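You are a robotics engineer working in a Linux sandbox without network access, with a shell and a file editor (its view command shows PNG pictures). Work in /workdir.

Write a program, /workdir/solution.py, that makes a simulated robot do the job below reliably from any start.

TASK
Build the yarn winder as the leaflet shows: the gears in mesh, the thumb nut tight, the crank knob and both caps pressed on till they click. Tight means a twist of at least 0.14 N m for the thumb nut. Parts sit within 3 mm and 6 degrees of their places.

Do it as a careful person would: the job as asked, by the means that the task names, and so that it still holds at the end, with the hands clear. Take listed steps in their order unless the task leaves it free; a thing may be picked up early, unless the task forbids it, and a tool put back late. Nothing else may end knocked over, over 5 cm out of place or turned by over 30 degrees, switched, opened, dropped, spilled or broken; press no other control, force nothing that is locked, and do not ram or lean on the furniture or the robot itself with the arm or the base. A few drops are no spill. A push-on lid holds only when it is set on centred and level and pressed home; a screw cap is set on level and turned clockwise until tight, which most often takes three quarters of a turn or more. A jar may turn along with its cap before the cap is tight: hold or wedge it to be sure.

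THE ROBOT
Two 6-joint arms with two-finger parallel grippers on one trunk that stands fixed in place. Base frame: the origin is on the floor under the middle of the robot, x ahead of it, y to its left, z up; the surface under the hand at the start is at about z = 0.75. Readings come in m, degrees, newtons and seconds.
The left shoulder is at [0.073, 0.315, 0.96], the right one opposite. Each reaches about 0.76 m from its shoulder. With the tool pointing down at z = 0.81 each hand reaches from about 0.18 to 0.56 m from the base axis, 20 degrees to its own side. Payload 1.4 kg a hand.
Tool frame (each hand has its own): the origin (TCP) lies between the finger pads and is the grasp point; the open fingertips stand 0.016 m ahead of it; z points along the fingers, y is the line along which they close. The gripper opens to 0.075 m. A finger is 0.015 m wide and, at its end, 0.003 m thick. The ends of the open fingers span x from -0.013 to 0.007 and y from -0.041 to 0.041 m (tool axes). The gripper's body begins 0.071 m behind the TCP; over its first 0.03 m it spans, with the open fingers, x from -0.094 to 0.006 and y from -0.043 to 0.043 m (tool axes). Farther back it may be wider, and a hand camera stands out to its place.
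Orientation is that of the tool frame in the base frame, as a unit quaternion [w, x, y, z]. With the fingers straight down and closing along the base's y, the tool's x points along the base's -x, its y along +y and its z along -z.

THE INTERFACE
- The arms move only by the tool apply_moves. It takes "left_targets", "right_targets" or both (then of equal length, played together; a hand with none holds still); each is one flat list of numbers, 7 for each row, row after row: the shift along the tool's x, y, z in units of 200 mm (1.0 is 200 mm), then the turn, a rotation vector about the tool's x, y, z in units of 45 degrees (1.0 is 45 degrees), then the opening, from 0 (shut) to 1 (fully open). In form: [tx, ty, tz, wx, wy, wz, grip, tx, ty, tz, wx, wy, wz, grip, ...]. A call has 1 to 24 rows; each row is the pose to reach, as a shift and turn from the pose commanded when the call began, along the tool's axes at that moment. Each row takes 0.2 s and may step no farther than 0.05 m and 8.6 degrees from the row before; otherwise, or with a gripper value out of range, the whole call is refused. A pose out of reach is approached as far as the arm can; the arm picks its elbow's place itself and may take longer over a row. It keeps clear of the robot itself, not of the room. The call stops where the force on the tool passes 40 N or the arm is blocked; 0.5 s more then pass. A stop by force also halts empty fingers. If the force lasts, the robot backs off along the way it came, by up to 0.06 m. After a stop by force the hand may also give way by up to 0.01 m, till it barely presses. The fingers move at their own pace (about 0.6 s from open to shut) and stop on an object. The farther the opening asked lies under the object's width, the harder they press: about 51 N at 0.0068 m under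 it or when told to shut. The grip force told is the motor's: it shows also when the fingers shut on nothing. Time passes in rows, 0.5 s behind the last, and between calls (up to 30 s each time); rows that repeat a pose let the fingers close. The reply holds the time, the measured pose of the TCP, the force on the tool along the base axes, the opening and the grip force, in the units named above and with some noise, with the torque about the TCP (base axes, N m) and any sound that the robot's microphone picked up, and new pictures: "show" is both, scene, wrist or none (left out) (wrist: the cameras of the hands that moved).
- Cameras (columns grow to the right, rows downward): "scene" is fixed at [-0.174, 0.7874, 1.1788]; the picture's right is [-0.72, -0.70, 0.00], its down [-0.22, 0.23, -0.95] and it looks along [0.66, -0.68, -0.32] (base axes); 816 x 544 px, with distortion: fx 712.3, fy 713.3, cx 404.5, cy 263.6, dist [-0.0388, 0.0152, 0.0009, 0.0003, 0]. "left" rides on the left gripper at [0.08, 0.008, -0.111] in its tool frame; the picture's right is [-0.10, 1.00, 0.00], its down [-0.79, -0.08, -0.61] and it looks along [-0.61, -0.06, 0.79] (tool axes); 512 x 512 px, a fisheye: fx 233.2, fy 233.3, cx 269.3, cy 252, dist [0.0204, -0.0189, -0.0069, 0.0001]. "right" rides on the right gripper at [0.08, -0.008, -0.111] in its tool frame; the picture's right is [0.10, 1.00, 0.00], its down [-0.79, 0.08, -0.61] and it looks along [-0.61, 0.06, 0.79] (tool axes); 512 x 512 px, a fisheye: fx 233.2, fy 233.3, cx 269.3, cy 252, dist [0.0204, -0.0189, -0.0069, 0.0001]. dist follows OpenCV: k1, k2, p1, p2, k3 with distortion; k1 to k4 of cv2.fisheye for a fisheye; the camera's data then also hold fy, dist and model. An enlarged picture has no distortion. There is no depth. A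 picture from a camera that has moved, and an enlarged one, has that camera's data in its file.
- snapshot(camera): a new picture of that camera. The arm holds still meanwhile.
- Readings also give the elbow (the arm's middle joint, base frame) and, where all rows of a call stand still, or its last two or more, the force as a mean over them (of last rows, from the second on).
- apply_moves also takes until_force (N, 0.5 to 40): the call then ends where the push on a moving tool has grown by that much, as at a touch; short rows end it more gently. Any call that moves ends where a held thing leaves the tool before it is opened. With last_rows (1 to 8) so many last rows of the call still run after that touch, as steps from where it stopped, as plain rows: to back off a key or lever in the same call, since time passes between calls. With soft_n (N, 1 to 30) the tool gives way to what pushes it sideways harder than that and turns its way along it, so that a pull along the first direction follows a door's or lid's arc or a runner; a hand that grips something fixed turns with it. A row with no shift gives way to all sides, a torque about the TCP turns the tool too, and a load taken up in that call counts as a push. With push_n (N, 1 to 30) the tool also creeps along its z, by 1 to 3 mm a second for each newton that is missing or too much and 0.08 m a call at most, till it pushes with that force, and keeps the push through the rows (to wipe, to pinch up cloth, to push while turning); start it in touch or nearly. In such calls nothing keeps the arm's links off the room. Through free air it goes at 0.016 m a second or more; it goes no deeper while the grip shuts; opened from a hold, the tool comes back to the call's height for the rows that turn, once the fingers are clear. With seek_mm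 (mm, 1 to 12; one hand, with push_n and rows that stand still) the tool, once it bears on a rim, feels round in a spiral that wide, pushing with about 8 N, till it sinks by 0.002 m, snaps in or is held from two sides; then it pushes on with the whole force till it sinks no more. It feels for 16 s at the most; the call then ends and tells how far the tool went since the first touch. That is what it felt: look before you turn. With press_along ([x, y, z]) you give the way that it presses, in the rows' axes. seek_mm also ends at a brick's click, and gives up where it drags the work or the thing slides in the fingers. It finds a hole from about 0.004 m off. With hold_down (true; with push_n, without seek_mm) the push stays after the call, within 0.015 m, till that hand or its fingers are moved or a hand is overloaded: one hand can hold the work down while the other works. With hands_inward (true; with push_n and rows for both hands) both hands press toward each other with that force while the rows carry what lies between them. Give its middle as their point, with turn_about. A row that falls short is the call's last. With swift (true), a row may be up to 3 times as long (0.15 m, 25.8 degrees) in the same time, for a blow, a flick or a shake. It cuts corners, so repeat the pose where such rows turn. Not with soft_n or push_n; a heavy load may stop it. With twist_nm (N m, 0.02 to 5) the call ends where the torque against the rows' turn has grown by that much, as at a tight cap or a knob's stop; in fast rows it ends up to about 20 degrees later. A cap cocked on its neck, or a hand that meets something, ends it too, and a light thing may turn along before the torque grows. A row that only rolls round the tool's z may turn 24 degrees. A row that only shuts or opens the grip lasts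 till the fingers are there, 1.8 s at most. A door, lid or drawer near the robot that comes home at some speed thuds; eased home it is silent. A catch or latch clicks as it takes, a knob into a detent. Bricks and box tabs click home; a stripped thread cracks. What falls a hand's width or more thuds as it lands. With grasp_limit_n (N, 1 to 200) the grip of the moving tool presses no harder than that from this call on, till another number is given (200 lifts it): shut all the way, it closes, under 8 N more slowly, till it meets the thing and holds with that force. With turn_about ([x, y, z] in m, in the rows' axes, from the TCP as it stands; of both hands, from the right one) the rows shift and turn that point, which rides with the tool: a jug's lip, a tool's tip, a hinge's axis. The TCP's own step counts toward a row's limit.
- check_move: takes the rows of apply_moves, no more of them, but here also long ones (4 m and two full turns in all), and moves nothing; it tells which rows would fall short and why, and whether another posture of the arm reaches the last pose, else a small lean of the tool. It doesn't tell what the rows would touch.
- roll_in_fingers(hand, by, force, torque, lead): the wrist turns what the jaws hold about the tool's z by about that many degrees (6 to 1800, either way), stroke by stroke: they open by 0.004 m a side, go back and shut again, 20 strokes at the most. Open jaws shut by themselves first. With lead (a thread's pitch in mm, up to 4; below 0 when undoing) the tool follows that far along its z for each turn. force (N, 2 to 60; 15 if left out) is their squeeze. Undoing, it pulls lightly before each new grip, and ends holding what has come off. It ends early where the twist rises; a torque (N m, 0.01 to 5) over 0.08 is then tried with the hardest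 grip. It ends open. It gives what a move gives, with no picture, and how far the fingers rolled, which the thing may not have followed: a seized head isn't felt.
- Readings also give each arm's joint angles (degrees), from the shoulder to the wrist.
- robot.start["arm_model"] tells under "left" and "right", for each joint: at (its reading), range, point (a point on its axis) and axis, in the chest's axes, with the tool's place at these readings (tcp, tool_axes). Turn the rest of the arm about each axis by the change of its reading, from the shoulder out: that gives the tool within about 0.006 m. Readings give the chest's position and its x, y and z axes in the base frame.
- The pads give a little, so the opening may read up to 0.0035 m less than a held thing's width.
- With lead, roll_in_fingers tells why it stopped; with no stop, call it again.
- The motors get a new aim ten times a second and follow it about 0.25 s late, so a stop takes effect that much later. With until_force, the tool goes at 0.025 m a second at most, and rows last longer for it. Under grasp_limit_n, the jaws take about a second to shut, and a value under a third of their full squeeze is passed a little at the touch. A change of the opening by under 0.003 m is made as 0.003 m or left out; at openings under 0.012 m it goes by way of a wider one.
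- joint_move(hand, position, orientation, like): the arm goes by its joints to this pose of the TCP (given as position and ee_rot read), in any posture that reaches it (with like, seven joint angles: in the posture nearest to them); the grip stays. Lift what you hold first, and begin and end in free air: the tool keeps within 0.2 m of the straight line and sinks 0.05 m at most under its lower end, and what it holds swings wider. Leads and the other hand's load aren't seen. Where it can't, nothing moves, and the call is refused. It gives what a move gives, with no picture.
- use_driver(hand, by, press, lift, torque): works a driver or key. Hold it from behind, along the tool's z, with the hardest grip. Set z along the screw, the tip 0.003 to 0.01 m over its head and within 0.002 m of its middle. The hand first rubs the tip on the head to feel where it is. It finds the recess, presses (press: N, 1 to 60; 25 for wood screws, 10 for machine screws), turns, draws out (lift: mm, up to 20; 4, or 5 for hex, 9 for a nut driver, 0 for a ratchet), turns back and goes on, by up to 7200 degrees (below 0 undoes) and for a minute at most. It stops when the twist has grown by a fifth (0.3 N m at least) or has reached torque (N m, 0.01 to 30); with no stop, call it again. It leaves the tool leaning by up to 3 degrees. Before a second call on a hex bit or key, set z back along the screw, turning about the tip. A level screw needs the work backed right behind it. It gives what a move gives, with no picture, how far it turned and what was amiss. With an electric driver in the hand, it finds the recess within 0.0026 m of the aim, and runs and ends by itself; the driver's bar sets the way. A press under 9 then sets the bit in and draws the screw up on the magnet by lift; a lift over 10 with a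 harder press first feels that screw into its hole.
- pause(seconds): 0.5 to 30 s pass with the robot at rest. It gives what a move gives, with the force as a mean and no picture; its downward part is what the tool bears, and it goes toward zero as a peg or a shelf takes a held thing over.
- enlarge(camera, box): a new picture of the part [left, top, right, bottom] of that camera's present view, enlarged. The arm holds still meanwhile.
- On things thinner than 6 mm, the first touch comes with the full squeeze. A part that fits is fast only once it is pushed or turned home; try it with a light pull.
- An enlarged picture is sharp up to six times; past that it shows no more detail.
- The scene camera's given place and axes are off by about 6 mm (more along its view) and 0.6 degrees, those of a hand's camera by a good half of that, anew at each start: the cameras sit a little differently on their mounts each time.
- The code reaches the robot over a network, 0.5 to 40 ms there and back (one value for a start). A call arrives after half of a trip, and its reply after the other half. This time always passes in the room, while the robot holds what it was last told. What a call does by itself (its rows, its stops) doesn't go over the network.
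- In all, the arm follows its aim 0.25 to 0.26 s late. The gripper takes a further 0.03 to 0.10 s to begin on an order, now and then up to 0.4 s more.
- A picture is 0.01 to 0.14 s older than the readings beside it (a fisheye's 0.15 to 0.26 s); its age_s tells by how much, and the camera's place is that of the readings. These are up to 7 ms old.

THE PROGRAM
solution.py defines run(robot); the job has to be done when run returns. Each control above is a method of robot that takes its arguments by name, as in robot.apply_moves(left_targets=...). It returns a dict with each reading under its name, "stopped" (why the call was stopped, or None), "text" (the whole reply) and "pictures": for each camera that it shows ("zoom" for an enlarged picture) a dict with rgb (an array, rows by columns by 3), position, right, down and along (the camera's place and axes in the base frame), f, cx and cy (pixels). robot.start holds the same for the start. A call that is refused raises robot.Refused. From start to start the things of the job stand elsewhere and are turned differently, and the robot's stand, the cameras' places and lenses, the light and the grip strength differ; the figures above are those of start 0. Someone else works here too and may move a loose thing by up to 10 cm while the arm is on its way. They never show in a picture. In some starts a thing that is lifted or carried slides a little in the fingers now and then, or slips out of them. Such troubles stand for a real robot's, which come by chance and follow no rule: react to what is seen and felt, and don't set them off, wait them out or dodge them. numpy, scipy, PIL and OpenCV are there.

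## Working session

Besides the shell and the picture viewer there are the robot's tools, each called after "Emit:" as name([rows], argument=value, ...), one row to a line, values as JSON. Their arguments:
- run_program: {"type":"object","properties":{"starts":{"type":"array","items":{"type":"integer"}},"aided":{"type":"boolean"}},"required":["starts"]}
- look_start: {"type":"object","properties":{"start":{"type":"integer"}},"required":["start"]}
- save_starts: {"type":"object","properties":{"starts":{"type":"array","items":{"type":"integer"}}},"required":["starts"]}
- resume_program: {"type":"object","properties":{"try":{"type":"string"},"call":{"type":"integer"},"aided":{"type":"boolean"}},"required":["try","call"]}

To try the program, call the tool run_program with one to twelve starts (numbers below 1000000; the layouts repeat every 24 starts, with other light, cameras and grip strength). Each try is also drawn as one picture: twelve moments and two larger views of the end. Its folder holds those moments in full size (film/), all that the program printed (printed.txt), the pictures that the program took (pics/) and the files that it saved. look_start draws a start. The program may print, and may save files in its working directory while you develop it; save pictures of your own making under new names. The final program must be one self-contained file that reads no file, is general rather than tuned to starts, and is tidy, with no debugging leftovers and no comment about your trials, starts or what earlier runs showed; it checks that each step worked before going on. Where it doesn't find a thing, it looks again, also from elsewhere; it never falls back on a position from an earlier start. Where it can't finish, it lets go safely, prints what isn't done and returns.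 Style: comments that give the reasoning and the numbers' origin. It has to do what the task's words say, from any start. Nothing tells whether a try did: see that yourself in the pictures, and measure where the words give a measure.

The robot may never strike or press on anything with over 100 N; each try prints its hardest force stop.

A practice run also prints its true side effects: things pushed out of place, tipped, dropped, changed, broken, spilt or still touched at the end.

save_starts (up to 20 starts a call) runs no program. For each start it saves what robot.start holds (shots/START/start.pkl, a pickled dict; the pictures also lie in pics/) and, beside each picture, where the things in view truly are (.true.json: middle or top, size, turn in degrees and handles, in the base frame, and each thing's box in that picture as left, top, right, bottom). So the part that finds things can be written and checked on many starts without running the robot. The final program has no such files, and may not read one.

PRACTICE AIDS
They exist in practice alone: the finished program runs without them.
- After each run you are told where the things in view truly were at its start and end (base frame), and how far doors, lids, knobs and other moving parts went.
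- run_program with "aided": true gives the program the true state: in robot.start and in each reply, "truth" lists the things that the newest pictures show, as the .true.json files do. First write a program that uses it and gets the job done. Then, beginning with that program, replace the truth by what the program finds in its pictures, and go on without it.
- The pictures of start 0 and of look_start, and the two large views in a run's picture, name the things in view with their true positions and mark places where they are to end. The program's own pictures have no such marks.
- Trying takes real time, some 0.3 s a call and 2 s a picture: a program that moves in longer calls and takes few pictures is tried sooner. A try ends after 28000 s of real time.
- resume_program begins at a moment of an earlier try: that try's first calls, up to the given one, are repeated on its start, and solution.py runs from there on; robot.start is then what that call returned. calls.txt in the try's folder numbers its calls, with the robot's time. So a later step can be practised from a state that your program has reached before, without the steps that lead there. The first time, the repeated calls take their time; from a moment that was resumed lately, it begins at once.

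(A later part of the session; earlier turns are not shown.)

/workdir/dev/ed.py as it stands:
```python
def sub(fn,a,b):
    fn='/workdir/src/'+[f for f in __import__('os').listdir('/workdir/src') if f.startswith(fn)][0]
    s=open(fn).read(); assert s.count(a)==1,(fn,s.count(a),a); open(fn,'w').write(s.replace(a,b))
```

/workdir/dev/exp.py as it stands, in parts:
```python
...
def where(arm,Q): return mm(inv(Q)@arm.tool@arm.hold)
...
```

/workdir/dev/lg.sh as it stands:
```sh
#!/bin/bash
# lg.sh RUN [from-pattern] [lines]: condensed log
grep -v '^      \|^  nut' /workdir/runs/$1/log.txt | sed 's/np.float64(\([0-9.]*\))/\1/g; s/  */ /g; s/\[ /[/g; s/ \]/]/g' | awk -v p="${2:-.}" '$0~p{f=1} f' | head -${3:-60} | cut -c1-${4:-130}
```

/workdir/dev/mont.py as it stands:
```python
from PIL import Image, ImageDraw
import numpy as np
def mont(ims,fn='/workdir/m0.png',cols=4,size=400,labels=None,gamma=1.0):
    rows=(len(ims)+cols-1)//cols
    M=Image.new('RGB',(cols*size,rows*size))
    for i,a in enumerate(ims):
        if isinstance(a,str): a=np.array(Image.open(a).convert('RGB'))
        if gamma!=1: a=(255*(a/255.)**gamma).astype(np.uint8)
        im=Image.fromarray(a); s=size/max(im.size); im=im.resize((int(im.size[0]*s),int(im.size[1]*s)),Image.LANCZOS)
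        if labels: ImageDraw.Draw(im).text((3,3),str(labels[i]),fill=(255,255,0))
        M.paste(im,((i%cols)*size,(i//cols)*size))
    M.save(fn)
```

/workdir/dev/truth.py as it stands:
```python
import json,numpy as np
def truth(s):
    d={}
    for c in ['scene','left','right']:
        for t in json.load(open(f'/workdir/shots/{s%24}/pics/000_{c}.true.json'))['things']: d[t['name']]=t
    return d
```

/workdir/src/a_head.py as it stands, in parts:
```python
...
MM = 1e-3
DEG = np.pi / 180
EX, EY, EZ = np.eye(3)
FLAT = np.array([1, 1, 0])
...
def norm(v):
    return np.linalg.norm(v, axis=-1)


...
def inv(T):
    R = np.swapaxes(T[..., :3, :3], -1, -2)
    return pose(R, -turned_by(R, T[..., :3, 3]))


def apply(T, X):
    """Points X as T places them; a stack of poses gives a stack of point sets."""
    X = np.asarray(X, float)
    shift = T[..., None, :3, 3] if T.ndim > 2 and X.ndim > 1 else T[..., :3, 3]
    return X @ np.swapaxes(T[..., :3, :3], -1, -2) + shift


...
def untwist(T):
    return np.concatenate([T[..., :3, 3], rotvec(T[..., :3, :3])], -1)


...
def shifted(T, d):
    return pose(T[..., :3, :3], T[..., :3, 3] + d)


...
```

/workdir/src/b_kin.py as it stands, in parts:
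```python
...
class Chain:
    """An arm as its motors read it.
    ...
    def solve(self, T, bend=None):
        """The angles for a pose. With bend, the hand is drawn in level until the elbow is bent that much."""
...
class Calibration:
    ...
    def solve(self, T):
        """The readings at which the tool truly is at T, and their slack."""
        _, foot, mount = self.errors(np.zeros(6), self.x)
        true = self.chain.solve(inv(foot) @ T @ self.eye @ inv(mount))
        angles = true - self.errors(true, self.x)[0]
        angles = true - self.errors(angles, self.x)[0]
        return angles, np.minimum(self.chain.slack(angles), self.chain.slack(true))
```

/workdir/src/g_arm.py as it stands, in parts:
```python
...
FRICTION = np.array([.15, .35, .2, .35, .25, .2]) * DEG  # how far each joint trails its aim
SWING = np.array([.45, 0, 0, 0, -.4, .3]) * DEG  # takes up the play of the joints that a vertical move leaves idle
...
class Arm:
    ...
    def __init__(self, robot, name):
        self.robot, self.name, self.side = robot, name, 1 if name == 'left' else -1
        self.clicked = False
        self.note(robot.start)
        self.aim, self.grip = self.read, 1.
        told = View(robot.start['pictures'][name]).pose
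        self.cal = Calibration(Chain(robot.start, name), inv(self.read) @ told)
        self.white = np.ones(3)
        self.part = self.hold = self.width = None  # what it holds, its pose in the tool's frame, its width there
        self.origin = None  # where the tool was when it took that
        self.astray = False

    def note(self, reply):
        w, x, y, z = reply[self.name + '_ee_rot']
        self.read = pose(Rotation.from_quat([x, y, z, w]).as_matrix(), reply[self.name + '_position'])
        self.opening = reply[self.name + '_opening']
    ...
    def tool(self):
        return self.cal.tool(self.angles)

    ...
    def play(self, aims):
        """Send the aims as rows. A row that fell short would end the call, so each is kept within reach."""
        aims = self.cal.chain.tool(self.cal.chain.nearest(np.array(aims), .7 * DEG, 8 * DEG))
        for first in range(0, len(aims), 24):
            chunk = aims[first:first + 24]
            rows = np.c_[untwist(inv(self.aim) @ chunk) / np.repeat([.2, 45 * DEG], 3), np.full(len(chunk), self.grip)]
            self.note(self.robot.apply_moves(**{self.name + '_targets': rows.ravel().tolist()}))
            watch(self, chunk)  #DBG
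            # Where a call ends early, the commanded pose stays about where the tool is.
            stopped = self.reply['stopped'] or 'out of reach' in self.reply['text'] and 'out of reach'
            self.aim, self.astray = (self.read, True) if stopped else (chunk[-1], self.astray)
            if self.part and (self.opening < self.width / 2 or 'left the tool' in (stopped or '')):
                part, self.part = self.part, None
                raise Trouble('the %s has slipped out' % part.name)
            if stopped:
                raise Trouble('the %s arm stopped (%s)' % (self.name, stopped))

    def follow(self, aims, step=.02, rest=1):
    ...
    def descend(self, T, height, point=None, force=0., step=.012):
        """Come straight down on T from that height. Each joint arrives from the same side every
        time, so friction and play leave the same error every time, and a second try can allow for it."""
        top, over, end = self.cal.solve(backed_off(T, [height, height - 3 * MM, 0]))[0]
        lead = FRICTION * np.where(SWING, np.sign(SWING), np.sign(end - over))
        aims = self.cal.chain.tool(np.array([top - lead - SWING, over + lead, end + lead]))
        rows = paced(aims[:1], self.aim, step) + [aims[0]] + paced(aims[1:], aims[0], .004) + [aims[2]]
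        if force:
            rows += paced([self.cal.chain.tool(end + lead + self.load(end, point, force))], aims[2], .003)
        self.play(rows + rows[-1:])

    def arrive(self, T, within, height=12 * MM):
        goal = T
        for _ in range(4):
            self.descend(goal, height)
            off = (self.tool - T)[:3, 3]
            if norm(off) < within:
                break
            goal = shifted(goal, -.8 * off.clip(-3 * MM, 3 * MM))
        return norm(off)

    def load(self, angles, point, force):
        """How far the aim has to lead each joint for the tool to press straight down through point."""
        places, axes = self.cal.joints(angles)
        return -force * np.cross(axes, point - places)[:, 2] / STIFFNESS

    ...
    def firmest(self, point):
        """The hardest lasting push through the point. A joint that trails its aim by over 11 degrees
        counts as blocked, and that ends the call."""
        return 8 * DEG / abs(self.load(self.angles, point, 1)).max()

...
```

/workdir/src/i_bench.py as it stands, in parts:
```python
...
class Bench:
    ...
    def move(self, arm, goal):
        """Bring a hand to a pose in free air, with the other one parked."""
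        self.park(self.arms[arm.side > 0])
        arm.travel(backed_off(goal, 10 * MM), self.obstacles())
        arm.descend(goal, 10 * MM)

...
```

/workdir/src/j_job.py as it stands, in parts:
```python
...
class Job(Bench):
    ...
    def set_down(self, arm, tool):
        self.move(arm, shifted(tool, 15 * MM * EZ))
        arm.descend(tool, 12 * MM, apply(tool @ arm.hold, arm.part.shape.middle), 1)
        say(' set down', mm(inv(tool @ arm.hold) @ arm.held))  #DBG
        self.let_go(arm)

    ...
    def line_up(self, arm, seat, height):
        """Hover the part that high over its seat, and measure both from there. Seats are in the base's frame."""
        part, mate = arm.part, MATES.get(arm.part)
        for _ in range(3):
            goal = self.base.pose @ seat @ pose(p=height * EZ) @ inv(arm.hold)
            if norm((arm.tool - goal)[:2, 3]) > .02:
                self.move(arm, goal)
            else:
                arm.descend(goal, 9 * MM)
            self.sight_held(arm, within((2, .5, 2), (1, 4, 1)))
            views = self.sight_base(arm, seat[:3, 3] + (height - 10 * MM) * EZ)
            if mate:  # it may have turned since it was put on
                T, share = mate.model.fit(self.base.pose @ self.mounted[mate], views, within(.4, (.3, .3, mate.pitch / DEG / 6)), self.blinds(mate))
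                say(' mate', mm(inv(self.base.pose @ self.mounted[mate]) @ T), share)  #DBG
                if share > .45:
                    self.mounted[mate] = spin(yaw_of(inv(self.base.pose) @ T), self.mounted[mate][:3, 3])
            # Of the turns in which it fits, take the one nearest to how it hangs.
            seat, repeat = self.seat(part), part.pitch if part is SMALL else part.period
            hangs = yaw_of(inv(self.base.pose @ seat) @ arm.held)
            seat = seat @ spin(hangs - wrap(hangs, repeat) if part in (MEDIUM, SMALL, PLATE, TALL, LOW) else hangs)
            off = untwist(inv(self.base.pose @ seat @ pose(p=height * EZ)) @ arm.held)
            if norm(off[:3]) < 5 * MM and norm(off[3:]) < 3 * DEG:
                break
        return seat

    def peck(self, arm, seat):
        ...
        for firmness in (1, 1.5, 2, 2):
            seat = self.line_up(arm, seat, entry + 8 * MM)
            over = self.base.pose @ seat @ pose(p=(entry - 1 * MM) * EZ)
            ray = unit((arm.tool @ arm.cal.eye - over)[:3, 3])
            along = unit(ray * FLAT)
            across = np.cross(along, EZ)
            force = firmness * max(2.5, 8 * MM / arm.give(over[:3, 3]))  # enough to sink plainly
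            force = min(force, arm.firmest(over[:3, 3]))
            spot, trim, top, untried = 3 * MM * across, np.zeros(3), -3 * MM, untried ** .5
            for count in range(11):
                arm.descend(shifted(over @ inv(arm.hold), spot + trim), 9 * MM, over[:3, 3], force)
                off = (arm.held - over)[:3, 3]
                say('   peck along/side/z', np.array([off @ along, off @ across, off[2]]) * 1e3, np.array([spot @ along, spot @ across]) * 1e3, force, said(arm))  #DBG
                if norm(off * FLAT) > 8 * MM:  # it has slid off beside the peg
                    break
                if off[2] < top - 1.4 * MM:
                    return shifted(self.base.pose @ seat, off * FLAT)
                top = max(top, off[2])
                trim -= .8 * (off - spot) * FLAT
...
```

```bash
cd /workdir; export OMP_NUM_THREADS=1; cat dev/replay.py dev/tfind.py dev/env.py| head -90; ls runs/044_start51/pics | tail -30; tail -12 runs/044_start51/calls.log | cut -c1-200
```

```text
exec(open('/workdir/dev/env.py').read())
class Fake:
    def __init__(s,n): s.start=pickle.load(open(f'/workdir/shots/{n}/start.pkl','rb')); s.start.setdefault('text',''); s.truth=truth(n); s.n=0; s.time=0
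def pic(f):
    d=json.load(open(f[:-3]+'json')); d['rgb']=np.array(Image.open(f).convert('RGB')); return d
def wides(run,n):
    job=Job(Fake(n)); W=[[],[]]
    for k,a in enumerate(job.arms):
        a.opening=0.
        W[k]=[a.view(pic(f)) for f in sorted(glob.glob(f'/workdir/runs/{run}_start{n}/pics/*_{a.name}.png'))[1:]]
        a.white=np.median([unit(table_colour(v)) for v in W[k][:9]],0)
        for v in W[k]: v.white=a.white
    return job,W
def zooms(run,job):
    out=[]
    for f in sorted(glob.glob(f'/workdir/runs/{run}/pics/*zoom.png')):
        d=pic(f); k=int(os.path.basename(f)[:3]); nb=glob.glob(f'/workdir/runs/{run}/pics/{k+1:03}_*.png')
        a=job.arms['right' in nb[0]] if nb and 'zoom' not in nb[0] else job.arms[d['position'][1]<0]
        out.append((k,a.view(d)))
    return out
def told(job,f,opening=0.):
    "a view from a saved picture, with the angles taken from the told camera pose"
    d=pic(f); a=job.arms['right' in f] if 'zoom' not in f else None
    if a is None: a=max(job.arms,key=lambda a:a.cal.chain.slack(a.cal.chain.solve(View(d).pose@inv(a.cal.mount))))
    a.read=View(d).pose@inv(a.cal.mount); a.opening=opening; return a.view(d)
def wide_files(run): return sorted(f for f in glob.glob(f'/workdir/runs/{run}/pics/*.png') if 'zoom' not in f and 'scene' not in f)
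exec(open('/workdir/dev/env.py').read())
from multiprocessing import Pool
cv2.setNumThreads(1)
def look(n): return load(glob.glob(f'/workdir/runs/02[45]_start{n}/look.pkl')[0])
args=sys.argv[1:]; names=[a for a in args if not a.isdigit()]; ns=[int(a) for a in args if a.isdigit()] or [0,1,2,4,5,6,9,10,11,15,17,22,23]
if len(ns)>3: say=lambda *a:None
def one(n):
    job,Z,d,L=look(n); t0=time.time(); G=gauge(job,d); views=list(job.stations)
    B=job.fixtures[2].pose
    H=max((B@spin(a)@pose(p=(.04,.095,0)) for a in(0,np.pi)),key=lambda T:Model(HOLDER,'beech').agreement(T,views))
    taken=[(LEAFLET,L),(HOLDER_BULK,H)]; fx=[(f.bulk,f.pose) for f in job.fixtures[:1]]
    for p,x in((TALL,-.03),(LOW,.03)): taken.append((p.bulk,H@pose(p=(x,0,.011))))
    plan=Plan(views,job.fixtures,taken+fx); out=[]
    for p in (LARGE,MEDIUM,SMALL,CONE,PLATE,NUT,AXLE_CAP,CONE_CAP,KNOB):
        t=d.get(p.name); sp=list(plan.spots(p,taken)); c=apply(G,t['centre'])
        rank=np.argmin([norm((s-c)[:2]) for s in sp]); es=norm((sp[rank]-c)[:2])*1e3
        if names and not any(a in p.name for a in names): taken.append((p.bulk,pose(p=c-p.shape.middle))); continue
        t1=time.time(); T,q=recognise(p,sp[rank] if es<25 else c,Z[p.name],job.fixtures,taken+fx); taken.append((p.bulk,T))
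        e=norm((apply(T,p.shape.middle)-c+[0,0,.001]))*1e3; tl=np.arccos(T[2,2])/DEG
        ey=wrap(yaw_of(T)-(t['yaw']+30*(p in(SMALL,PLATE)))*DEG,p.period)/DEG if p.period and t['tilt']<15 else 0
        bad=e>3 or abs(tl-t['tilt'])>5 or q<.5 or rank or es>10 or abs(ey)>8
        if bad: out.append(f"{p.name[:6]} {q:.2f}"+(f" [r{rank} s{es:.0f} e{e:.1f} tilt {tl:.0f}/{t['tilt']} y{ey:.0f}]" if bad else ''))
    for p in (TALL,LOW):
        T=H@HOLDER_SLOTS[p]; oth=[o for o in taken if o[0] is not p.bulk]; S=p.model.fit(T,Z[p.name],within((1.5,1.5,1),1.5),oth)[0]
        out.append(f"{p.name[:4]} {fit_each(p.model,S,Z[p.name],oth)[1]:.2f} {mm(inv(T)@S).round(1)}")
    print(n,round(time.time()-t0),'; '.join(out),flush=True)
if __name__=='__main__':
    with Pool(2) as P: P.map(one,ns,1)
import sys,glob,pickle,time; sys.path.insert(0,'/workdir/dev')
for _f in sorted(glob.glob('/workdir/src/*.py')): exec(compile(open(_f).read(),_f,'exec'))
from mont import mont
from truth import truth
np.set_printoptions(precision=4,suppress=True,linewidth=160)
def readpose(r,h):
    w,x,y,z=r[h+'_ee_rot']; return pose(Rotation.from_quat([x,y,z,w]).as_matrix(),r[h+'_position'])
exec(open('/workdir/dev/hooks.py').read())
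import json
from PIL import Image
def runview(run,k,arm,opening):
    f=sorted(glob.glob(f'/workdir/runs/{run}/pics/*.png'))[k]; d=json.load(open(f[:-3]+'json')); d['rgb']=np.array(Image.open(f).convert('RGB')); arm.opening=opening
    return arm.view(d)
953_zoom.json
953_zoom.png
954_zoom.json
954_zoom.png
957_zoom.json
957_zoom.png
958_zoom.json
958_zoom.png
961_zoom.json
961_zoom.png
962_zoom.json
962_zoom.png
970_zoom.json
970_zoom.png
971_zoom.json
971_zoom.png
974_zoom.json
974_zoom.png
975_zoom.json
975_zoom.png
979_zoom.json
979_zoom.png
983_zoom.json
983_zoom.png
986_zoom.json
986_zoom.png
987_zoom.json
987_zoom.png
988_zoom.json
988_zoom.png
1355 right rows 9 lag [ 0.08 -0.32 -0.2   0.54 -0.07  0.02] at [-100.37   10.52   10.66   62.06   44.77  -86.77] xyz [  83.2 -652.   965.2] slack 24 
1357 right rows 20 lag [ 0.09  0.18  0.11  0.41  0.24 -0.25] at [-46.62 -10.95  32.92  39.07 -36.    45.21] xyz [ 215.1 -569.5  969.6] slack 24 
1358 right rows 8 lag [ 0.18 -0.09 -0.12  0.4   0.15 -0.4 ] at [-46.41 -10.53  34.92  36.32 -36.33  45.23] xyz [ 216.3 -570.4  960.3] slack 42 
1360 right rows 24 lag [ 0.13 -0.02 -0.74  0.97  0.16  0.39] at [ -3.69  45.84 -15.87  48.55   2.79  -9.06] xyz [ 516.2 -328.2  829.2] slack 10 
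1361 right rows 9 lag [ 0.11 -0.21 -0.36  0.62  0.76  0.01] at [ -3.55  46.74 -14.24  46.07   3.14  -9.23] xyz [ 515.7 -326.2  815.6] slack 23 
1363 right rows 15 lag [ 0.06 -0.52 -0.51  0.92 -0.33 -0.14] at [ -3.05  49.19 -10.95  39.91   0.5   -9.57] xyz [ 515.5 -330.1  783.8] slack 24 
1364 right rows 18 lag [ 0.26 -1.55 -0.05  1.23  0.37 -0.09] at [ -2.85  48.37 -10.37  39.89   1.2   -9.52] xyz [ 514.8 -326.4  787.6] slack 24 
1365 right rows 18 lag [ 0.28 -1.27 -0.98  2.35  0.43  0.04] at [ -3.12  49.06 -11.46  40.77   1.31  -9.67] xyz [ 515.5 -328.4  786.8] slack 24 
1366 right rows 18 lag [ 0.25 -1.59 -1.06  2.64  0.44  0.13] at [ -3.31  49.01 -11.45  40.69   1.35  -9.74] xyz [ 515.8 -329.9  787.1] slack 24 
1367 right rows 4 lag [ 0.33 -1.48 -0.16  1.35 -0.1   0.05] at [ -3.23  49.12 -10.55  39.4    0.8   -9.83] xyz [ 515.5 -330.9  782.8] slack 26 
1368 right rows 7 lag [ 0.13  0.89 -0.16  0.28  0.13  0.2 ] at [ -2.83  46.52 -13.72  45.98   0.85  -9.31] xyz [ 513.6 -327.1  815.1] slack 24 
1369 right rows 17 lag [ 0.4   0.8  -0.62  0.52 -0.04 -0.02] at [-36.52   6.97   1.51  75.59   1.3  -10.05] xyz [ 286.9 -472.7 1001.6] slack 0 
```

```bash
cd /workdir; export OMP_NUM_THREADS=1; cat > dev/tblock.py <<'EOF'
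import sys,glob,re,pickle; sys.path.insert(0,'/workdir/dev')
from env import *
st=pickle.load(open('/workdir/shots/0/start.pkl','rb')); ch=Chain(st,'left')
R=[]
for f in sorted(glob.glob('/workdir/runs/04*/calls.log'))+sorted(glob.glob('/workdir/runs/03[7-9]*/calls.log')):
    for l in open(f):
        m=re.match(r'(\d+) (\w+) rows (\d+) lag \[(.*?)\] at \[(.*?)\]',l)
        if not m: continue
        lag=np.array(m[4].split(),float); at=np.array(m[5].split(),float)
        if abs(lag).max()<4 and 'blocked' not in l: continue
        A,B=ch.tool(at*DEG),ch.tool((at-lag)*DEG); d=untwist(inv(A)@B)
        R.append(('blocked' in l,norm(d[:3])*1e3,norm(d[3:])/DEG,abs(lag).max(),int(m[3]),f.split('/')[-2],m[1],lag))
np.set_printoptions(precision=1,suppress=True)
for r in R:
    if r[0]: print('B %.0f mm %.1f deg max %.1f rows %d'%r[1:5],*r[5:])
N=[r for r in R if not r[0]]; print(len(N))
for k in (1,2,3):
    for r in sorted(N,key=lambda r:-r[k])[:7]: print('n %.0f mm %.1f deg max %.1f rows %d'%r[1:5],*r[5:])
    print()
EOF
python3 dev/tblock.py
```

```text
B 13 mm 0.5 deg max 1.8 rows 24 041_start15 606 [-0.6 -0.6 -1.4  1.8 -0.4 -0.3]
B 81 mm 13.3 deg max 8.3 rows 3 044_start34 596 [-0.2 -3.3 -1.8 -8.3 -0.  -0.2]
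B 82 mm 13.4 deg max 8.4 rows 3 044_start34 729 [-0.2 -3.2 -1.8 -8.4  0.5 -0.5]
B 85 mm 13.8 deg max 7.9 rows 3 044_start34 857 [-0.3 -3.  -2.6 -7.9  2.  -1.1]
B 159 mm 27.5 deg max 13.8 rows 6 038_start2 35 [ -0.   -8.6  -5.1 -13.8   0.3  -0.1]
B 117 mm 20.8 deg max 13.5 rows 7 038_start2 48 [  0.   -4.4  -3.  -13.5   0.2   0.1]
B 161 mm 28.0 deg max 17.1 rows 8 038_start2 59 [ -0.1  -5.9  -5.  -17.1  -0.2   0.7]
B 152 mm 30.5 deg max 19.1 rows 5 038_start2 75 [  0.   -6.2  -4.5 -19.1  -6.7  -0. ]
753
n 256 mm 107.5 deg max 75.9 rows 22 044_start51 160 [ 28.    9.7 -21.   15.6  25.4 -75.9]
n 165 mm 96.3 deg max 101.1 rows 24 044_start46 875 [ 14.3  18.4 -47.3 101.1 -18.4 -45.3]
n 119 mm 20.3 deg max 9.8 rows 6 038_start2 34 [-0.  -6.7 -3.8 -9.8  0.3  0.1]
n 111 mm 22.0 deg max 13.7 rows 5 038_start2 74 [  0.1  -4.8  -3.1 -13.7  -4.3   0.1]
n 107 mm 18.4 deg max 11.0 rows 8 038_start2 58 [ -0.   -4.1  -3.3 -11.   -0.1   0.6]
n 98 mm 16.3 deg max 7.7 rows 6 038_start2 33 [ 0.  -5.3 -3.3 -7.7  0.1  0.1]
n 93 mm 16.0 deg max 8.4 rows 3 043_start24 632 [-0.3 -4.5 -2.5 -8.4  3.1 -0.9]

n 256 mm 107.5 deg max 75.9 rows 22 044_start51 160 [ 28.    9.7 -21.   15.6  25.4 -75.9]
n 165 mm 96.3 deg max 101.1 rows 24 044_start46 875 [ 14.3  18.4 -47.3 101.1 -18.4 -45.3]
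n 111 mm 22.0 deg max 13.7 rows 5 038_start2 74 [  0.1  -4.8  -3.1 -13.7  -4.3   0.1]
n 119 mm 20.3 deg max 9.8 rows 6 038_start2 34 [-0.  -6.7 -3.8 -9.8  0.3  0.1]
n 107 mm 18.4 deg max 11.0 rows 8 038_start2 58 [ -0.   -4.1  -3.3 -11.   -0.1   0.6]
n 91 mm 17.9 deg max 10.9 rows 5 038_start2 73 [  0.2  -3.8  -2.7 -10.9  -3.6   0.3]
n 88 mm 16.8 deg max 7.3 rows 14 043_start31 547 [-0.4 -4.4 -2.6 -7.3  5.7 -2.6]

n 165 mm 96.3 deg max 101.1 rows 24 044_start46 875 [ 14.3  18.4 -47.3 101.1 -18.4 -45.3]
n 256 mm 107.5 deg max 75.9 rows 22 044_start51 160 [ 28.    9.7 -21.   15.6  25.4 -75.9]
n 21 mm 0.4 deg max 18.7 rows 5 040_start18 615 [ -0.1  -7.   18.7 -11.4   0.1   0.1]
n 25 mm 0.3 deg max 15.2 rows 5 040_start18 613 [ -0.2  -4.8  15.2 -10.8   0.   -0.2]
n 55 mm 0.4 deg max 14.2 rows 9 037_start2 21 [ 0.3 14.2 -7.6 -6.8 -0.3  0.5]
n 111 mm 22.0 deg max 13.7 rows 5 038_start2 74 [  0.1  -4.8  -3.1 -13.7  -4.3   0.1]
n 14 mm 4.1 deg max 11.3 rows 4 040_start14 221 [ -0.1  -5.2  11.3 -10.3  -0.1  -0.1]
```

```bash
cd /workdir; export OMP_NUM_THREADS=1; cat >> dev/tblock.py <<'EOF'
print('----')
R=[]
for f in sorted(glob.glob('/workdir/runs/04*/calls.log'))+sorted(glob.glob('/workdir/runs/03[7-9]*/calls.log')):
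    for l in open(f):
        m=re.match(r'(\d+) (\w+) rows (\d+) lag \[(.*?)\] at \[(.*?)\]',l)
        if not m: continue
        lag=np.array(m[4].split(),float); at=np.array(m[5].split(),float)
        if abs(lag).max()<6 or 'left the' in l or 'out of reach' in l: continue
        A,B=ch.tool(at*DEG),ch.tool((at-lag)*DEG); d=untwist(inv(A)@B)
        R.append(('blocked' in l,d[:3]*1e3,np.arccos(-A[2,2])/DEG,B[2,3],apply(B,[.08,0,-.111])[2],apply(A,[.08,0,-.111])[2],f.split('/')[-2],m[1]))
for r in R:
    if r[0]: print('B',r[1],'lean %.0f aimz %.3f aimcam %.3f cam %.3f'%r[2:6],*r[6:])
N=[r for r in R if not r[0]]
for key in (lambda r:-abs(r[1][0]),lambda r:r[4],lambda r:r[5]):
    seen=set()
    for r in sorted(N,key=key):
        if r[6] not in seen and len(seen)<5: print('n',r[1],'lean %.0f aimz %.3f aimcam %.3f cam %.3f'%r[2:6],*r[6:]); seen.add(r[6])
    print()
EOF
python3 dev/tblock.py | sed -n '/----/,$p'; grep -n "^59[5-7]\b" runs/044_start34/calls.txt | cut -c1-300; ls runs/044_start34/film
```

```text
----
B [ 79.9 -12.8  -3.4] lean 58 aimz 0.741 aimcam 0.761 cam 0.797 044_start34 596
B [82.  -2.8 -5.4] lean 58 aimz 0.740 aimcam 0.762 cam 0.797 044_start34 729
B [84.  12.1 -5.3] lean 58 aimz 0.737 aimcam 0.761 cam 0.798 044_start34 857
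B [158.3   3.6  10.2] lean 32 aimz 0.681 aimcam 0.786 cam 0.825 038_start2 35
B [115.3   2.1 -21.9] lean 53 aimz 0.697 aimcam 0.748 cam 0.779 038_start2 48
B [150.3   3.  -57. ] lean 66 aimz 0.682 aimcam 0.720 cam 0.768 038_start2 59
B [133.8 -59.5 -41. ] lean 47 aimz 0.704 aimcam 0.782 cam 0.791 038_start2 75
n [117.8   1.9  16.9] lean 29 aimz 0.692 aimcam 0.790 cam 0.822 038_start2 34
n [90.7 15.  11.6] lean 42 aimz 0.750 aimcam 0.814 cam 0.848 043_start24 633
n [87.2 14.8 14.7] lean 37 aimz 0.748 aimcam 0.820 cam 0.852 044_start46 493
n [84.7 19.2 11.3] lean 40 aimz 0.750 aimcam 0.816 cam 0.846 044_start47 660
n [84.2 18.8  4.8] lean 43 aimz 0.762 aimcam 0.821 cam 0.850 043_start30 552

n [103.    1.6 -30. ] lean 64 aimz 0.706 aimcam 0.727 cam 0.763 038_start2 58
n [81.3 13.6 -4.4] lean 57 aimz 0.736 aimcam 0.760 cam 0.796 044_start34 856
n [54.7 -1.6 -2.7] lean 58 aimz 0.758 aimcam 0.771 cam 0.794 040_start10 647
n [63.8 33.3 18.4] lean 51 aimz 0.752 aimcam 0.782 cam 0.821 043_start31 530
n [ 65.8 -38.4  23.3] lean 42 aimz 0.757 aimcam 0.809 cam 0.851 043_start24 615

n [103.    1.6 -30. ] lean 64 aimz 0.706 aimcam 0.727 cam 0.763 038_start2 58
n [54.7 -1.6 -2.7] lean 58 aimz 0.758 aimcam 0.771 cam 0.794 040_start10 647
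n [53.7  2.8 -3.9] lean 58 aimz 0.760 aimcam 0.774 cam 0.795 044_start34 499
n [75.7 39.3  9.8] lean 51 aimz 0.746 aimcam 0.784 cam 0.819 043_start31 535
n [71.5 29.6 17.4] lean 41 aimz 0.754 aimcam 0.813 cam 0.846 044_start47 654

595:595 1214.5 s apply_moves
596:596 1216.1 s apply_moves
597:597 1217.7 s apply_moves
00_0s.png
01_48s.png
02_101s.png
03_174s.png
04_285s.png
05_443s.png
06_615s.png
07_797s.png
08_984s.png
09_1213s.png
10_1497s.png
11_1780s.png
```

```bash
cd /workdir; export OMP_NUM_THREADS=1; cat dev/mont.py; python3 - <<'EOF'
import sys; sys.path.insert(0,'/workdir/dev')
from mont import mont
import glob,numpy as np
from PIL import Image
fs=sorted(glob.glob('/workdir/runs/044_start51/pics/*zoom.png'))
sel=[f for f in fs if int(f.split('/')[-1][:3])>=970]
print([f[-12:] for f in sel])
ims=[np.array(Image.open(f).convert('RGB'))[::-1,::-1] for f in fs[-7:]]+[np.array(Image.open(sorted(glob.glob('/workdir/runs/044_start51/ov/*.jpg'))[-1]))]
mont(ims,cols=4,size=330)
EOF
ls runs/044_start51/pics | wc -l
```

```text
from PIL import Image, ImageDraw
import numpy as np
def mont(ims,fn='/workdir/m0.png',cols=4,size=400,labels=None,gamma=1.0):
    rows=(len(ims)+cols-1)//cols
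    M=Image.new('RGB',(cols*size,rows*size))
    for i,a in enumerate(ims):
        if isinstance(a,str): a=np.array(Image.open(a).convert('RGB'))
        if gamma!=1: a=(255*(a/255.)**gamma).astype(np.uint8)
        im=Image.fromarray(a); s=size/max(im.size); im=im.resize((int(im.size[0]*s),int(im.size[1]*s)),Image.LANCZOS)
        if labels: ImageDraw.Draw(im).text((3,3),str(labels[i]),fill=(255,255,0))
        M.paste(im,((i%cols)*size,(i//cols)*size))
    M.save(fn)
['970_zoom.png', '971_zoom.png', '974_zoom.png', '975_zoom.png', '979_zoom.png', '983_zoom.png', '986_zoom.png', '987_zoom.png', '988_zoom.png']
828
```

View /workdir/m0.png

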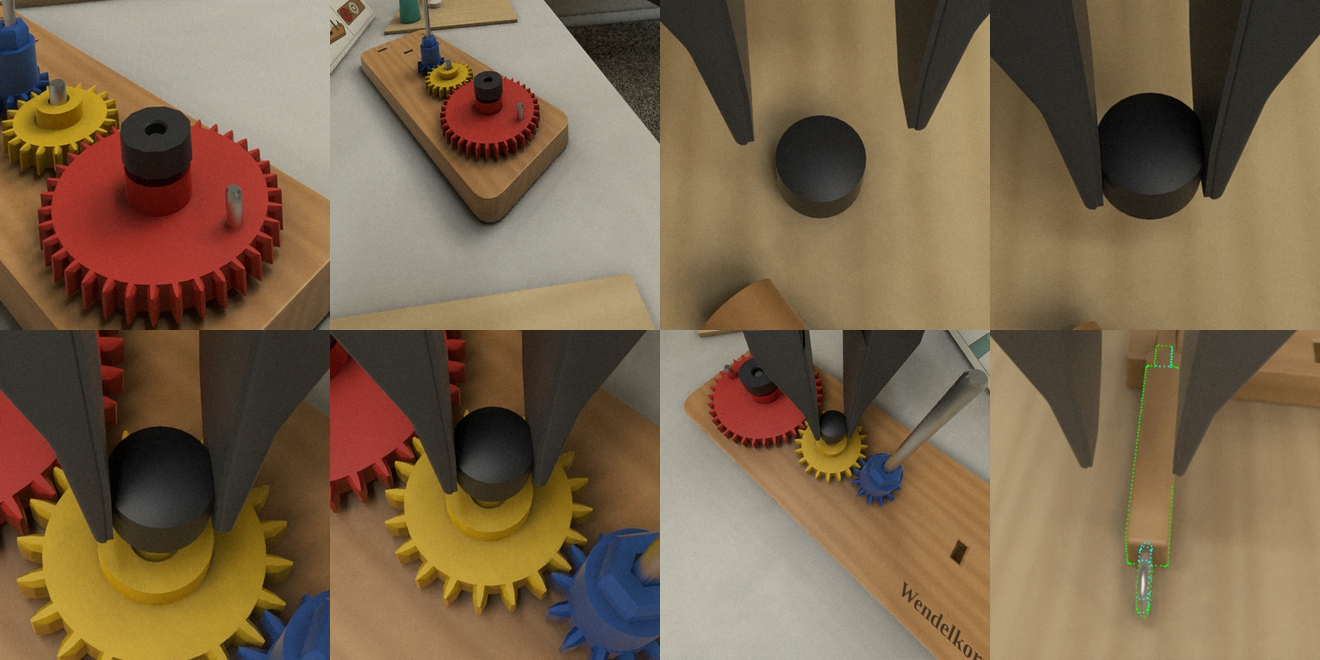

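```bash
cd /workdir; export OMP_NUM_THREADS=1; cat > dev/t.py <<'EOF'
import sys,glob,re,pickle; sys.path.insert(0,'/workdir/dev')
from env import *
st=pickle.load(open('/workdir/shots/0/start.pkl','rb')); ch=Chain(st,'left')
P=[]
for f in sorted(glob.glob('/workdir/runs/04[34]*/calls.log')):
    L=[]
    for l in open(f):
        m=re.match(r'(\d+) (\w+) rows (\d+) lag \[(.*?)\] at \[(.*?)\]',l)
        lag=np.array(m[4].split(),float); at=np.array(m[5].split(),float); L.append((int(m[1]),int(m[3]),lag,at))
    for a,b in zip(L,L[1:]):
        za,zb=ch.tool(a[3]*DEG)[2,3],ch.tool(b[3]*DEG)[2,3]
        if a[1]==9 and b[0]==a[0]+2 and 13<=b[1]<=17 and .028<za-zb<.042:
            e=[]
            for c in (a,b):
                at=c[3]*DEG; T=ch.tool(at); over=ch.solve(shifted(T,3*MM*EZ)); lead=FRICTION*np.where(SWING,np.sign(SWING),np.sign(at-over))
                e.append((T-ch.tool(at-c[2]*DEG-lead))[:3,3]*1e3)
            P.append(e)
P=np.array(P); print(len(P)); np.set_printoptions(precision=2)
print('rms',P.std(0),'mean',P.mean(0))
for k in (0,.4,.6,.8,1):
    r=P[:,1]-k*P[:,0]; n=norm(r[:,:2]); print(k,np.sqrt((r**2).mean(0)),np.percentile(n,[50,90,99,100]))
EOF
python3 dev/t.py
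```

```text
177
rms [[0.95 1.16 1.24]
 [0.99 1.06 1.04]] mean [[-0.08 -0.18 -0.19]
 [-0.06  0.2  -0.09]]
0 [0.99 1.08 1.04] [0.91 2.27 4.42 5.44]
0.4 [0.77 0.78 0.85] [0.79 1.7  2.94 3.56]
0.6 [0.71 0.71 0.85] [0.74 1.56 2.59 2.64]
0.8 [0.7  0.7  0.92] [0.74 1.53 2.44 2.98]
1 [0.74 0.78 1.05] [0.86 1.54 2.84 3.73]
```

```bash
cd /workdir; cat > /tmp/e.py <<'EOF'
exec(open('/workdir/dev/ed.py').read())
sub('g',"""        self.astray = False

    def note(""","""        self.astray = False
        self.miss = np.zeros(3)   # how far to the side its last free descent ended
        self.most_lag = 6.5 * DEG

    def note(""")
sub('g',"""        self.play(rows + rows[-1:])

    def arrive(self, T, within, height=12 * MM):
        goal = T
""","""        self.play(rows + rows[-1:])
        if not force:
            self.miss = (self.tool - T)[:3, 3] * FLAT

    def allowing(self, T):
        \"\"\"Where to aim for a pose just below the last one. About 0.7 of a miss comes again there.\"\"\"
        return shifted(T, -.7 * self.miss)

    def arrive(self, T, within, height=12 * MM):
        goal = self.allowing(T)
""")
sub('g',"""        \"\"\"The hardest lasting push through the point. A joint that trails its aim by over 11 degrees
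        counts as blocked, and that ends the call.\"\"\"
        return 8 * DEG / abs""","""        \"\"\"The hardest lasting push through the point. With a joint that trails its aim by 8 degrees or
        more, the arm may count as blocked, and that ends the call.\"\"\"
        return self.most_lag / abs""")
sub('g',"""            if stopped:
                raise""","""            if stopped:
                self.most_lag = max(.85 * self.most_lag, 4 * DEG)
                raise""")
sub('j',"""        self.move(arm, shifted(tool, 15 * MM * EZ))
        arm.descend(tool, 12 * MM,""","""        self.move(arm, shifted(tool, 15 * MM * EZ))
        arm.descend(arm.allowing(tool), 12 * MM,""")
sub('j',"""                arm.descend(goal, 9 * MM)
            self.sight_held""","""                arm.descend(arm.allowing(goal), 9 * MM)
            self.sight_held""")
sub('j',"""            spot, trim, top, untried = 3 * MM * across, np.zeros(3), -3 * MM, untried ** .5
            for count in range(11):
                arm.descend(shifted(over @ inv(arm.hold), spot + trim)""","""            spot, trim, top, untried = 3 * MM * across, np.zeros(3), -3 * MM, untried ** .5
            for count in range(11):
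                arm.descend(arm.allowing(shifted(over @ inv(arm.hold), spot + trim))""")
EOF
python3 /tmp/e.py; dev/lg.sh 044_start36 'checkpoint.*axle cap' 75 150 | grep -v '^ gear'
```

```text
[checkpoint 759 axle cap 1438 s]
 base [-1.52 -0.77 -0.12] [0.02 0.03 0.02] 0.78
 base [0.93 -1.14 0.73] [0.13 -0.05 -0.26] 0.79
 inspected large gear [0.06 -0.06 0.1 0.16 -0.11 160.29] [0.88, 0.87, 0.86]
grasp crank knob left 0 70.0 2.52
 lies [-1.35 -0.06 -0.87 0.04 -0.19 0.08] 0.86
 gripped [-1.24 -0.11 0.19] 18.7 20.0
 held [0.15 -0.04 -0.02 0.13 0.08 -0.32] 0.86
 held [-0.27 -0.09 0.38 0.04 -0.79 -0.09] 0.84
 base [0.94 3.58 -2.47] [-0.11 0.01 0.08] 0.75
 mate [0.01 0.15 -0.12 -0.01 0.12 -0.08] 0.82
 held [0.01 -0.01 0.08 -0. -0.33 0.02] 0.8
 base [0.03 0.24 -0.04] [-0.09 -0.02 -0.04] 0.75
 mate [-0.15 0.11 -0.03 0. 0.06 -0.01] 0.84
 peck along/side/z [-2.13 0.66 -0.71] [-0. 3.] 2.5 
 peck along/side/z [0.93 -0.44 -0.17] [0. 0.] 2.5 
 peck along/side/z [-1.43 -0.4 -0.58] [-0.56 0.01] 2.5 
 peck along/side/z [0.51 -0.46 -0.37] [-0.33 0.12] 2.5 
 peck along/side/z [-0.9 0.27 -0.52] [-0.44 0.35] 2.5 
 peck along/side/z [2.59 -0.13 -0.44] [2.13 0.17] 2.5 
 peck along/side/z [-2.87 1.28 -0.5] [-2.57 0.18] 2.5 
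 peck along/side/z [-2.55 -0.15 -0.6] [-2.46 -0.05] 2.5 
 peck along/side/z [-0.23 0.18 -0.26] [0.35 0.44] 2.5 
 peck along/side/z [1.89 0.35 -0.37] [1.46 0.41] 2.5 
 peck along/side/z [0.01 1.06 -0.24] [0.8 0.65] 2.5 
 held [-0.11 0.05 0.1 -0.06 -0.41 0.17] 0.81
 base [0.24 -0.07 -0.01] [-0.1 -0.02 -0.07] 0.76
 mate [-0.12 0.14 -0.06 -0.03 0.05 -0.46] 0.78
 peck along/side/z [-1.38 -0.34 -0.51] [-0. 3.] 3.75 
 peck along/side/z [0.45 -0.34 -0.57] [0.9 0.43] 3.75 
 peck along/side/z [-2.51 -0.46 -0.57] [-1.78 0.26] 3.75 
 peck along/side/z [-1.55 0.98 -0.52] [-1.56 0.37] 3.75 
 peck along/side/z [1.5 0.45 -0.4] [1.24 0.31] 3.75 
 peck along/side/z [10.31 -6.24 -13.46] [3.58 0.03] 3.75 
 held [-0.24 0.05 0.12 -0.07 0.68 0.17] 0.77
 base [-0.49 -0.56 0.11] [-0.08 0.01 0.22] 0.74
 mate [0.01 0.12 -0.14 0.01 0.13 0.09] 0.78
 peck along/side/z [-1.49 0.35 -0.91] [-0. 3.] 5.0 
 peck along/side/z [-1.35 -1.17 -0.87] [-0.79 -0.08] 5.0 
 peck along/side/z [-0.05 0.95 -0.78] [-0.56 0.02] 5.0 
 peck along/side/z [-1.17 -0.83 -0.99] [-0.79 -0.08] 5.0 
 peck along/side/z [9.02 -7.05 -14.03] [3.02 0.] 5.0 
 held [0.04 -0.02 -0.01 -0.02 0.01 0.06] 0.74
 base [0.57 0.52 -0.1] [-0.08 -0.02 -0.01] 0.73
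 mate [-0.14 0.22 -0.09 0.01 0.11 1.39] 0.83
 peck along/side/z [-1.6 1.08 -0.88] [-0. 3.] 5.0 
 peck along/side/z [-0.98 -1.1 -1.01] [-0.56 0.01] 5.0 
 peck along/side/z [-0.39 0.41 -0.73] [-0.56 0.01] 5.0 
 peck along/side/z [1.29 -0.53 -0.96] [1.45 -0.15] 5.0 
 peck along/side/z [-2.42 -1.74 -1.12] [-2.01 0.17] 5.0 
 peck along/side/z [-1.16 1.43 -0.85] [-2.01 0.17] 5.0 
 peck along/side/z [-1.94 0.76 -1.] [-2.01 0.17] 5.0 
 peck along/side/z [2.22 -0.8 -0.93] [2.79 -0.07] 5.0 
 peck along/side/z [2.55 1.6 -0.89] [2.91 0.26] 5.0 
 peck along/side/z [-3.06 0.5 -0.84] [-3.35 0.09] 5.0 
 peck along/side/z [4.31 0.11 -0.8] [3.25 0.14] 5.0 
While fitting the crank knob: the crank knob does not find its peg.
 set down [-0.25 -3.31 1.21 0.08 0.11 -0.24]
 fixture [(array([2.66, -0.84, 0.07]), 0.72), (array([2.98, -0.96, 0.18]), 0.73)]
 fixture [(array([0.41, -0.06, -0.07]), 0.76), (array([0.39, -0.06, -0.04]), 0.77)]
 fixture [(array([0.26, 0.09, 0.07]), 0.67), (array([0.23, 0.12, 0.04]), 0.67)]
 base [-0.85 0.7 0.69] [0.03 -0.04 0.13] 0.74
 base [0. 0.95 -0.13] [-0.03 -0.03 -0.11] 0.75
 inspected crank knob [-0.06 0.23 -2.18 -0.21 0.01 -0.95] [0.11, 0.06, 0.05]
found tall yarn guide 0.81 
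found short yarn guide 0.78 
found winding cone 0.81 
found yarn plate 0.61 
found cone cap 0.84 
```

```bash
cd /workdir; dev/lg.sh 044_start46 'checkpoint.*axle cap' 22 150| grep -v '^ gear'; echo; grep -n "found\|While" runs/044_start39/log.txt | cut -c1-100; dev/lg.sh 044_start39 'checkpoint.*yarn plate' 14 150| grep -v '^ gear'
```

```text
[checkpoint 610 axle cap 1196 s]
 base [-0.24 0.37 0.15] [0.03 -0.02 -0.03] 0.73
 base [-0.16 -0.52 -0.21] [0.01 -0.06 0.08] 0.76
 inspected large gear [0.02 -0.05 0.01 0.03 -0.03 -133.19] [0.79, 0.79, 0.77]
grasp crank knob left 2 100.0 8.15
 lies [0.81 0.64 -0.01 0.05 -0.05 -0.07] 0.65
 gripped [-1. -0.62 -1.16] 15.2 16.0
 held [0.27 0.04 -1.13 0.03 -0.69 0.17] 0.77
While fitting the crank knob: the crank knob sits badly in the fingers.
 set down [0.19 -0.21 -0.07 -0.1 -0.11 0.03]
 fixture [(array([0.4 , 1.26, -0.09]), 0.72), (array([0.53, 1.27, -0.1]), 0.72)]
 fixture [(array([-0.18, -0.05, 0.05]), 0.77), (array([-0.15, -0.05, 0.07]), 0.77)]
 fixture [(array([0.34, -0.01, 0.05]), 0.67), (array([0.35, -0.01, 0.05]), 0.67)]
 base [-0.82 1.22 0.67] [-0.02 -0.05 0.] 0.72
 base [0.52 1.03 0.05] [-0.11 -0.07 0.09] 0.73
 inspected crank knob [-0.1 -0.18 13.19 -0.06 0.03 0.] [0.11, 0.11, 0.17]
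found tall yarn guide 0.81 
found short yarn guide 0.8 
found winding cone 0.91 
found yarn plate 0.82 
found cone cap 0.85 
found crank knob 0.61 

4:found tall yarn guide 0.81 
5:found short yarn guide 0.75 
6:found large gear 0.77 
7:found medium gear 0.78 
8:found small gear 0.85 
9:found winding cone 0.93 
10:found yarn plate 0.3 
11:found thumb nut 0.85 
12:found axle cap 0.89 
13:found cone cap 0.81 
14:found crank knob 0.8 
253:While fitting the yarn plate: the yarn plate is nowhere to be seen.
266:found tall yarn guide 0.84 
267:found short yarn guide 0.76 
268:found winding cone 0.9 
269:found yarn plate 0.72 
270:found cone cap 0.8 
305:While fitting the winding cone: the winding cone has shifted in the fingers.
319:found tall yarn guide 0.8 
320:found short yarn guide 0.63 
321:found winding cone 0.88 
322:found cone cap 0.82 
[checkpoint 808 yarn plate 1557 s]
grasp winding cone right 0 40.0 0.94
 lies [1.09 -0.8 -0.05 -0.35 0.18 -0.11] 0.8
 gripped [0.51 0.21 0.34] 35.9 37.5
 held [-1.08 -0.23 -0.07 0.03 -0.62 -0.04] 0.17
While fitting the winding cone: the winding cone has shifted in the fingers.
 set down [34.7 8.41 30.84 1.82 -7.81 -0.06]
 fixture [(array([0.34, 0.73, 0.06]), 0.73), (array([0.41, 0.65, 0.11]), 0.73)]
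 fixture [(array([-0.23, -0.21, -0.18]), 0.76), (array([-0.19, -0.21, -0.15]), 0.76)]
 fixture [(array([0.09, 0.2 , -0.04]), 0.7), (array([0.09, 0.23, -0.05]), 0.7)]
 base [-0.01 0.22 -0.2] [-0.04 -0.03 0.12] 0.59
```

```bash
cd /workdir; export OMP_NUM_THREADS=1; grep -n "inspected large\|knob turned" runs/044_start36/log.txt | cut -c1-140;  dev/lg.sh 044_start36 'does not find its peg' 45 150 | grep -v '^ gear' | tail -n +13; cat dev/ovs.py; dev/lg.sh 044_start39 'found yarn plate 0.72' 3 >/dev/null
```

```text
27: inspected large gear [ -0.12   0.05  -0.66   0.25  -0.05 150.06] [np.float64(0.86), np.float64(0.85), np.float64(0.82)]
237: inspected large gear [  0.06  -0.06   0.1    0.16  -0.11 160.29] [np.float64(0.88), np.float64(0.87), np.float64(0.86)]
312: inspected large gear [  0.05  -0.04   0.04   0.28   0.01 154.55] [np.float64(0.86), np.float64(0.82), np.float64(0.82)]
336: knob turned 10.08 0.82
found cone cap 0.84 
found crank knob 0.79 
 base [0.03 -1.18 -1.04] [0.06 0.03 -0.01] 0.76
 base [0.7 -0.72 1.23] [0.12 -0.08 -0.19] 0.72
 inspected large gear [0.05 -0.04 0.04 0.28 0.01 154.55] [0.86, 0.82, 0.82]
grasp crank knob left 0 70.0 2.35
 lies [-0.37 -0.32 -0.83 -0.12 -0.11 0.02] 0.64
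 gripped [-0.01 -0.45 -0.11] 18.7 20.0
 held [0.17 -0.08 0.26 -0.07 -0.89 0.25] 0.74
 held [0.11 -0.06 -0.14 0.06 -0.57 -0.15] 0.81
 base [1.04 3.33 -2.15] [-0.13 0.03 -0.08] 0.8
 mate [-0.03 0.05 -0.05 0. 0.08 -0.08] 0.88
 held [0.04 -0.01 -0.15 0.01 -0.16 -0.02] 0.83
 base [0.21 -0.1 0.38] [-0.12 0.05 0.04] 0.77
 mate [-0.13 0.12 -0.06 -0.01 0.09 0.11] 0.89
 peck along/side/z [1.22 -3.1 -9.28] [-0. 3.] 2.5 
 lower 0.0 3.5 [-0.64 -1.91 0.3 -0.48 0.84 0.48] 
 pulse 8 [0.7 -1.82 0.06 -0.15 -0.12 0.41] 
 pulse 12 [0.57 -1.64 -0.02 0.03 -0.02 0.03] 
 pulse 16 [0.44 -1.28 -0.28 0.48 -0.29 -0.14] 
 pulse 20 [0.33 -1.56 -0.28 0.48 -0.29 -0.14] 
 pulse 24 [-0.33 -1.5 -1.72 -0.01 0.09 0.27] heard: snap
 lower 0.0 0 [-0.26 -1.09 -1.13 0.22 -0.01 0.04] 
 base [-2.01 -2.62 1.8] [-0.04 -0.08 0.16] 0.77
 base [0.32 1.99 0.27] [-0.04 -0.04 -0.03] 0.79
 knob turned 10.08 0.82
 inspected crank knob [-0.03 -0.02 -0.11 0.24 -0. -142.62] [0.82, 0.78, 0.39]
"ovs.py RUN from-pattern count : montage of the overlays after a log line"
import re,sys; sys.path.insert(0,'/workdir/dev')
from mont import mont
def idx(run,pat,count,skip=0):
    n=0;out=[];on=False
    for l in open(f'/workdir/runs/{run}/log.txt'):
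        if re.search(pat,l) and not on:
            skip-=1; on=skip<0
        if re.match(r' (held|lies|base|inspected| nut)',l):
            if on and len(out)<count: out.append((f'/workdir/runs/{run}/ov/{n:03}.jpg',l.split('[')[0]))
            n+=1
    return out
if __name__=='__main__':
    a=sys.argv[1:]; o=[]
    for k in range(0,len(a),3): o+=idx(a[k],a[k+1],int(a[k+2]))
    mont([f for f,_ in o],cols=min(4,len(o)),size=380,labels=[l for _,l in o])
```

```bash
cd /workdir; export OMP_NUM_THREADS=1; python3 dev/ovs.py 044_start36 'inspected large gear.* 150' 1 044_start36 'inspected large gear.* 160' 6 044_start36 'inspected large gear.* 154' 1
```

```text
(no output)
```

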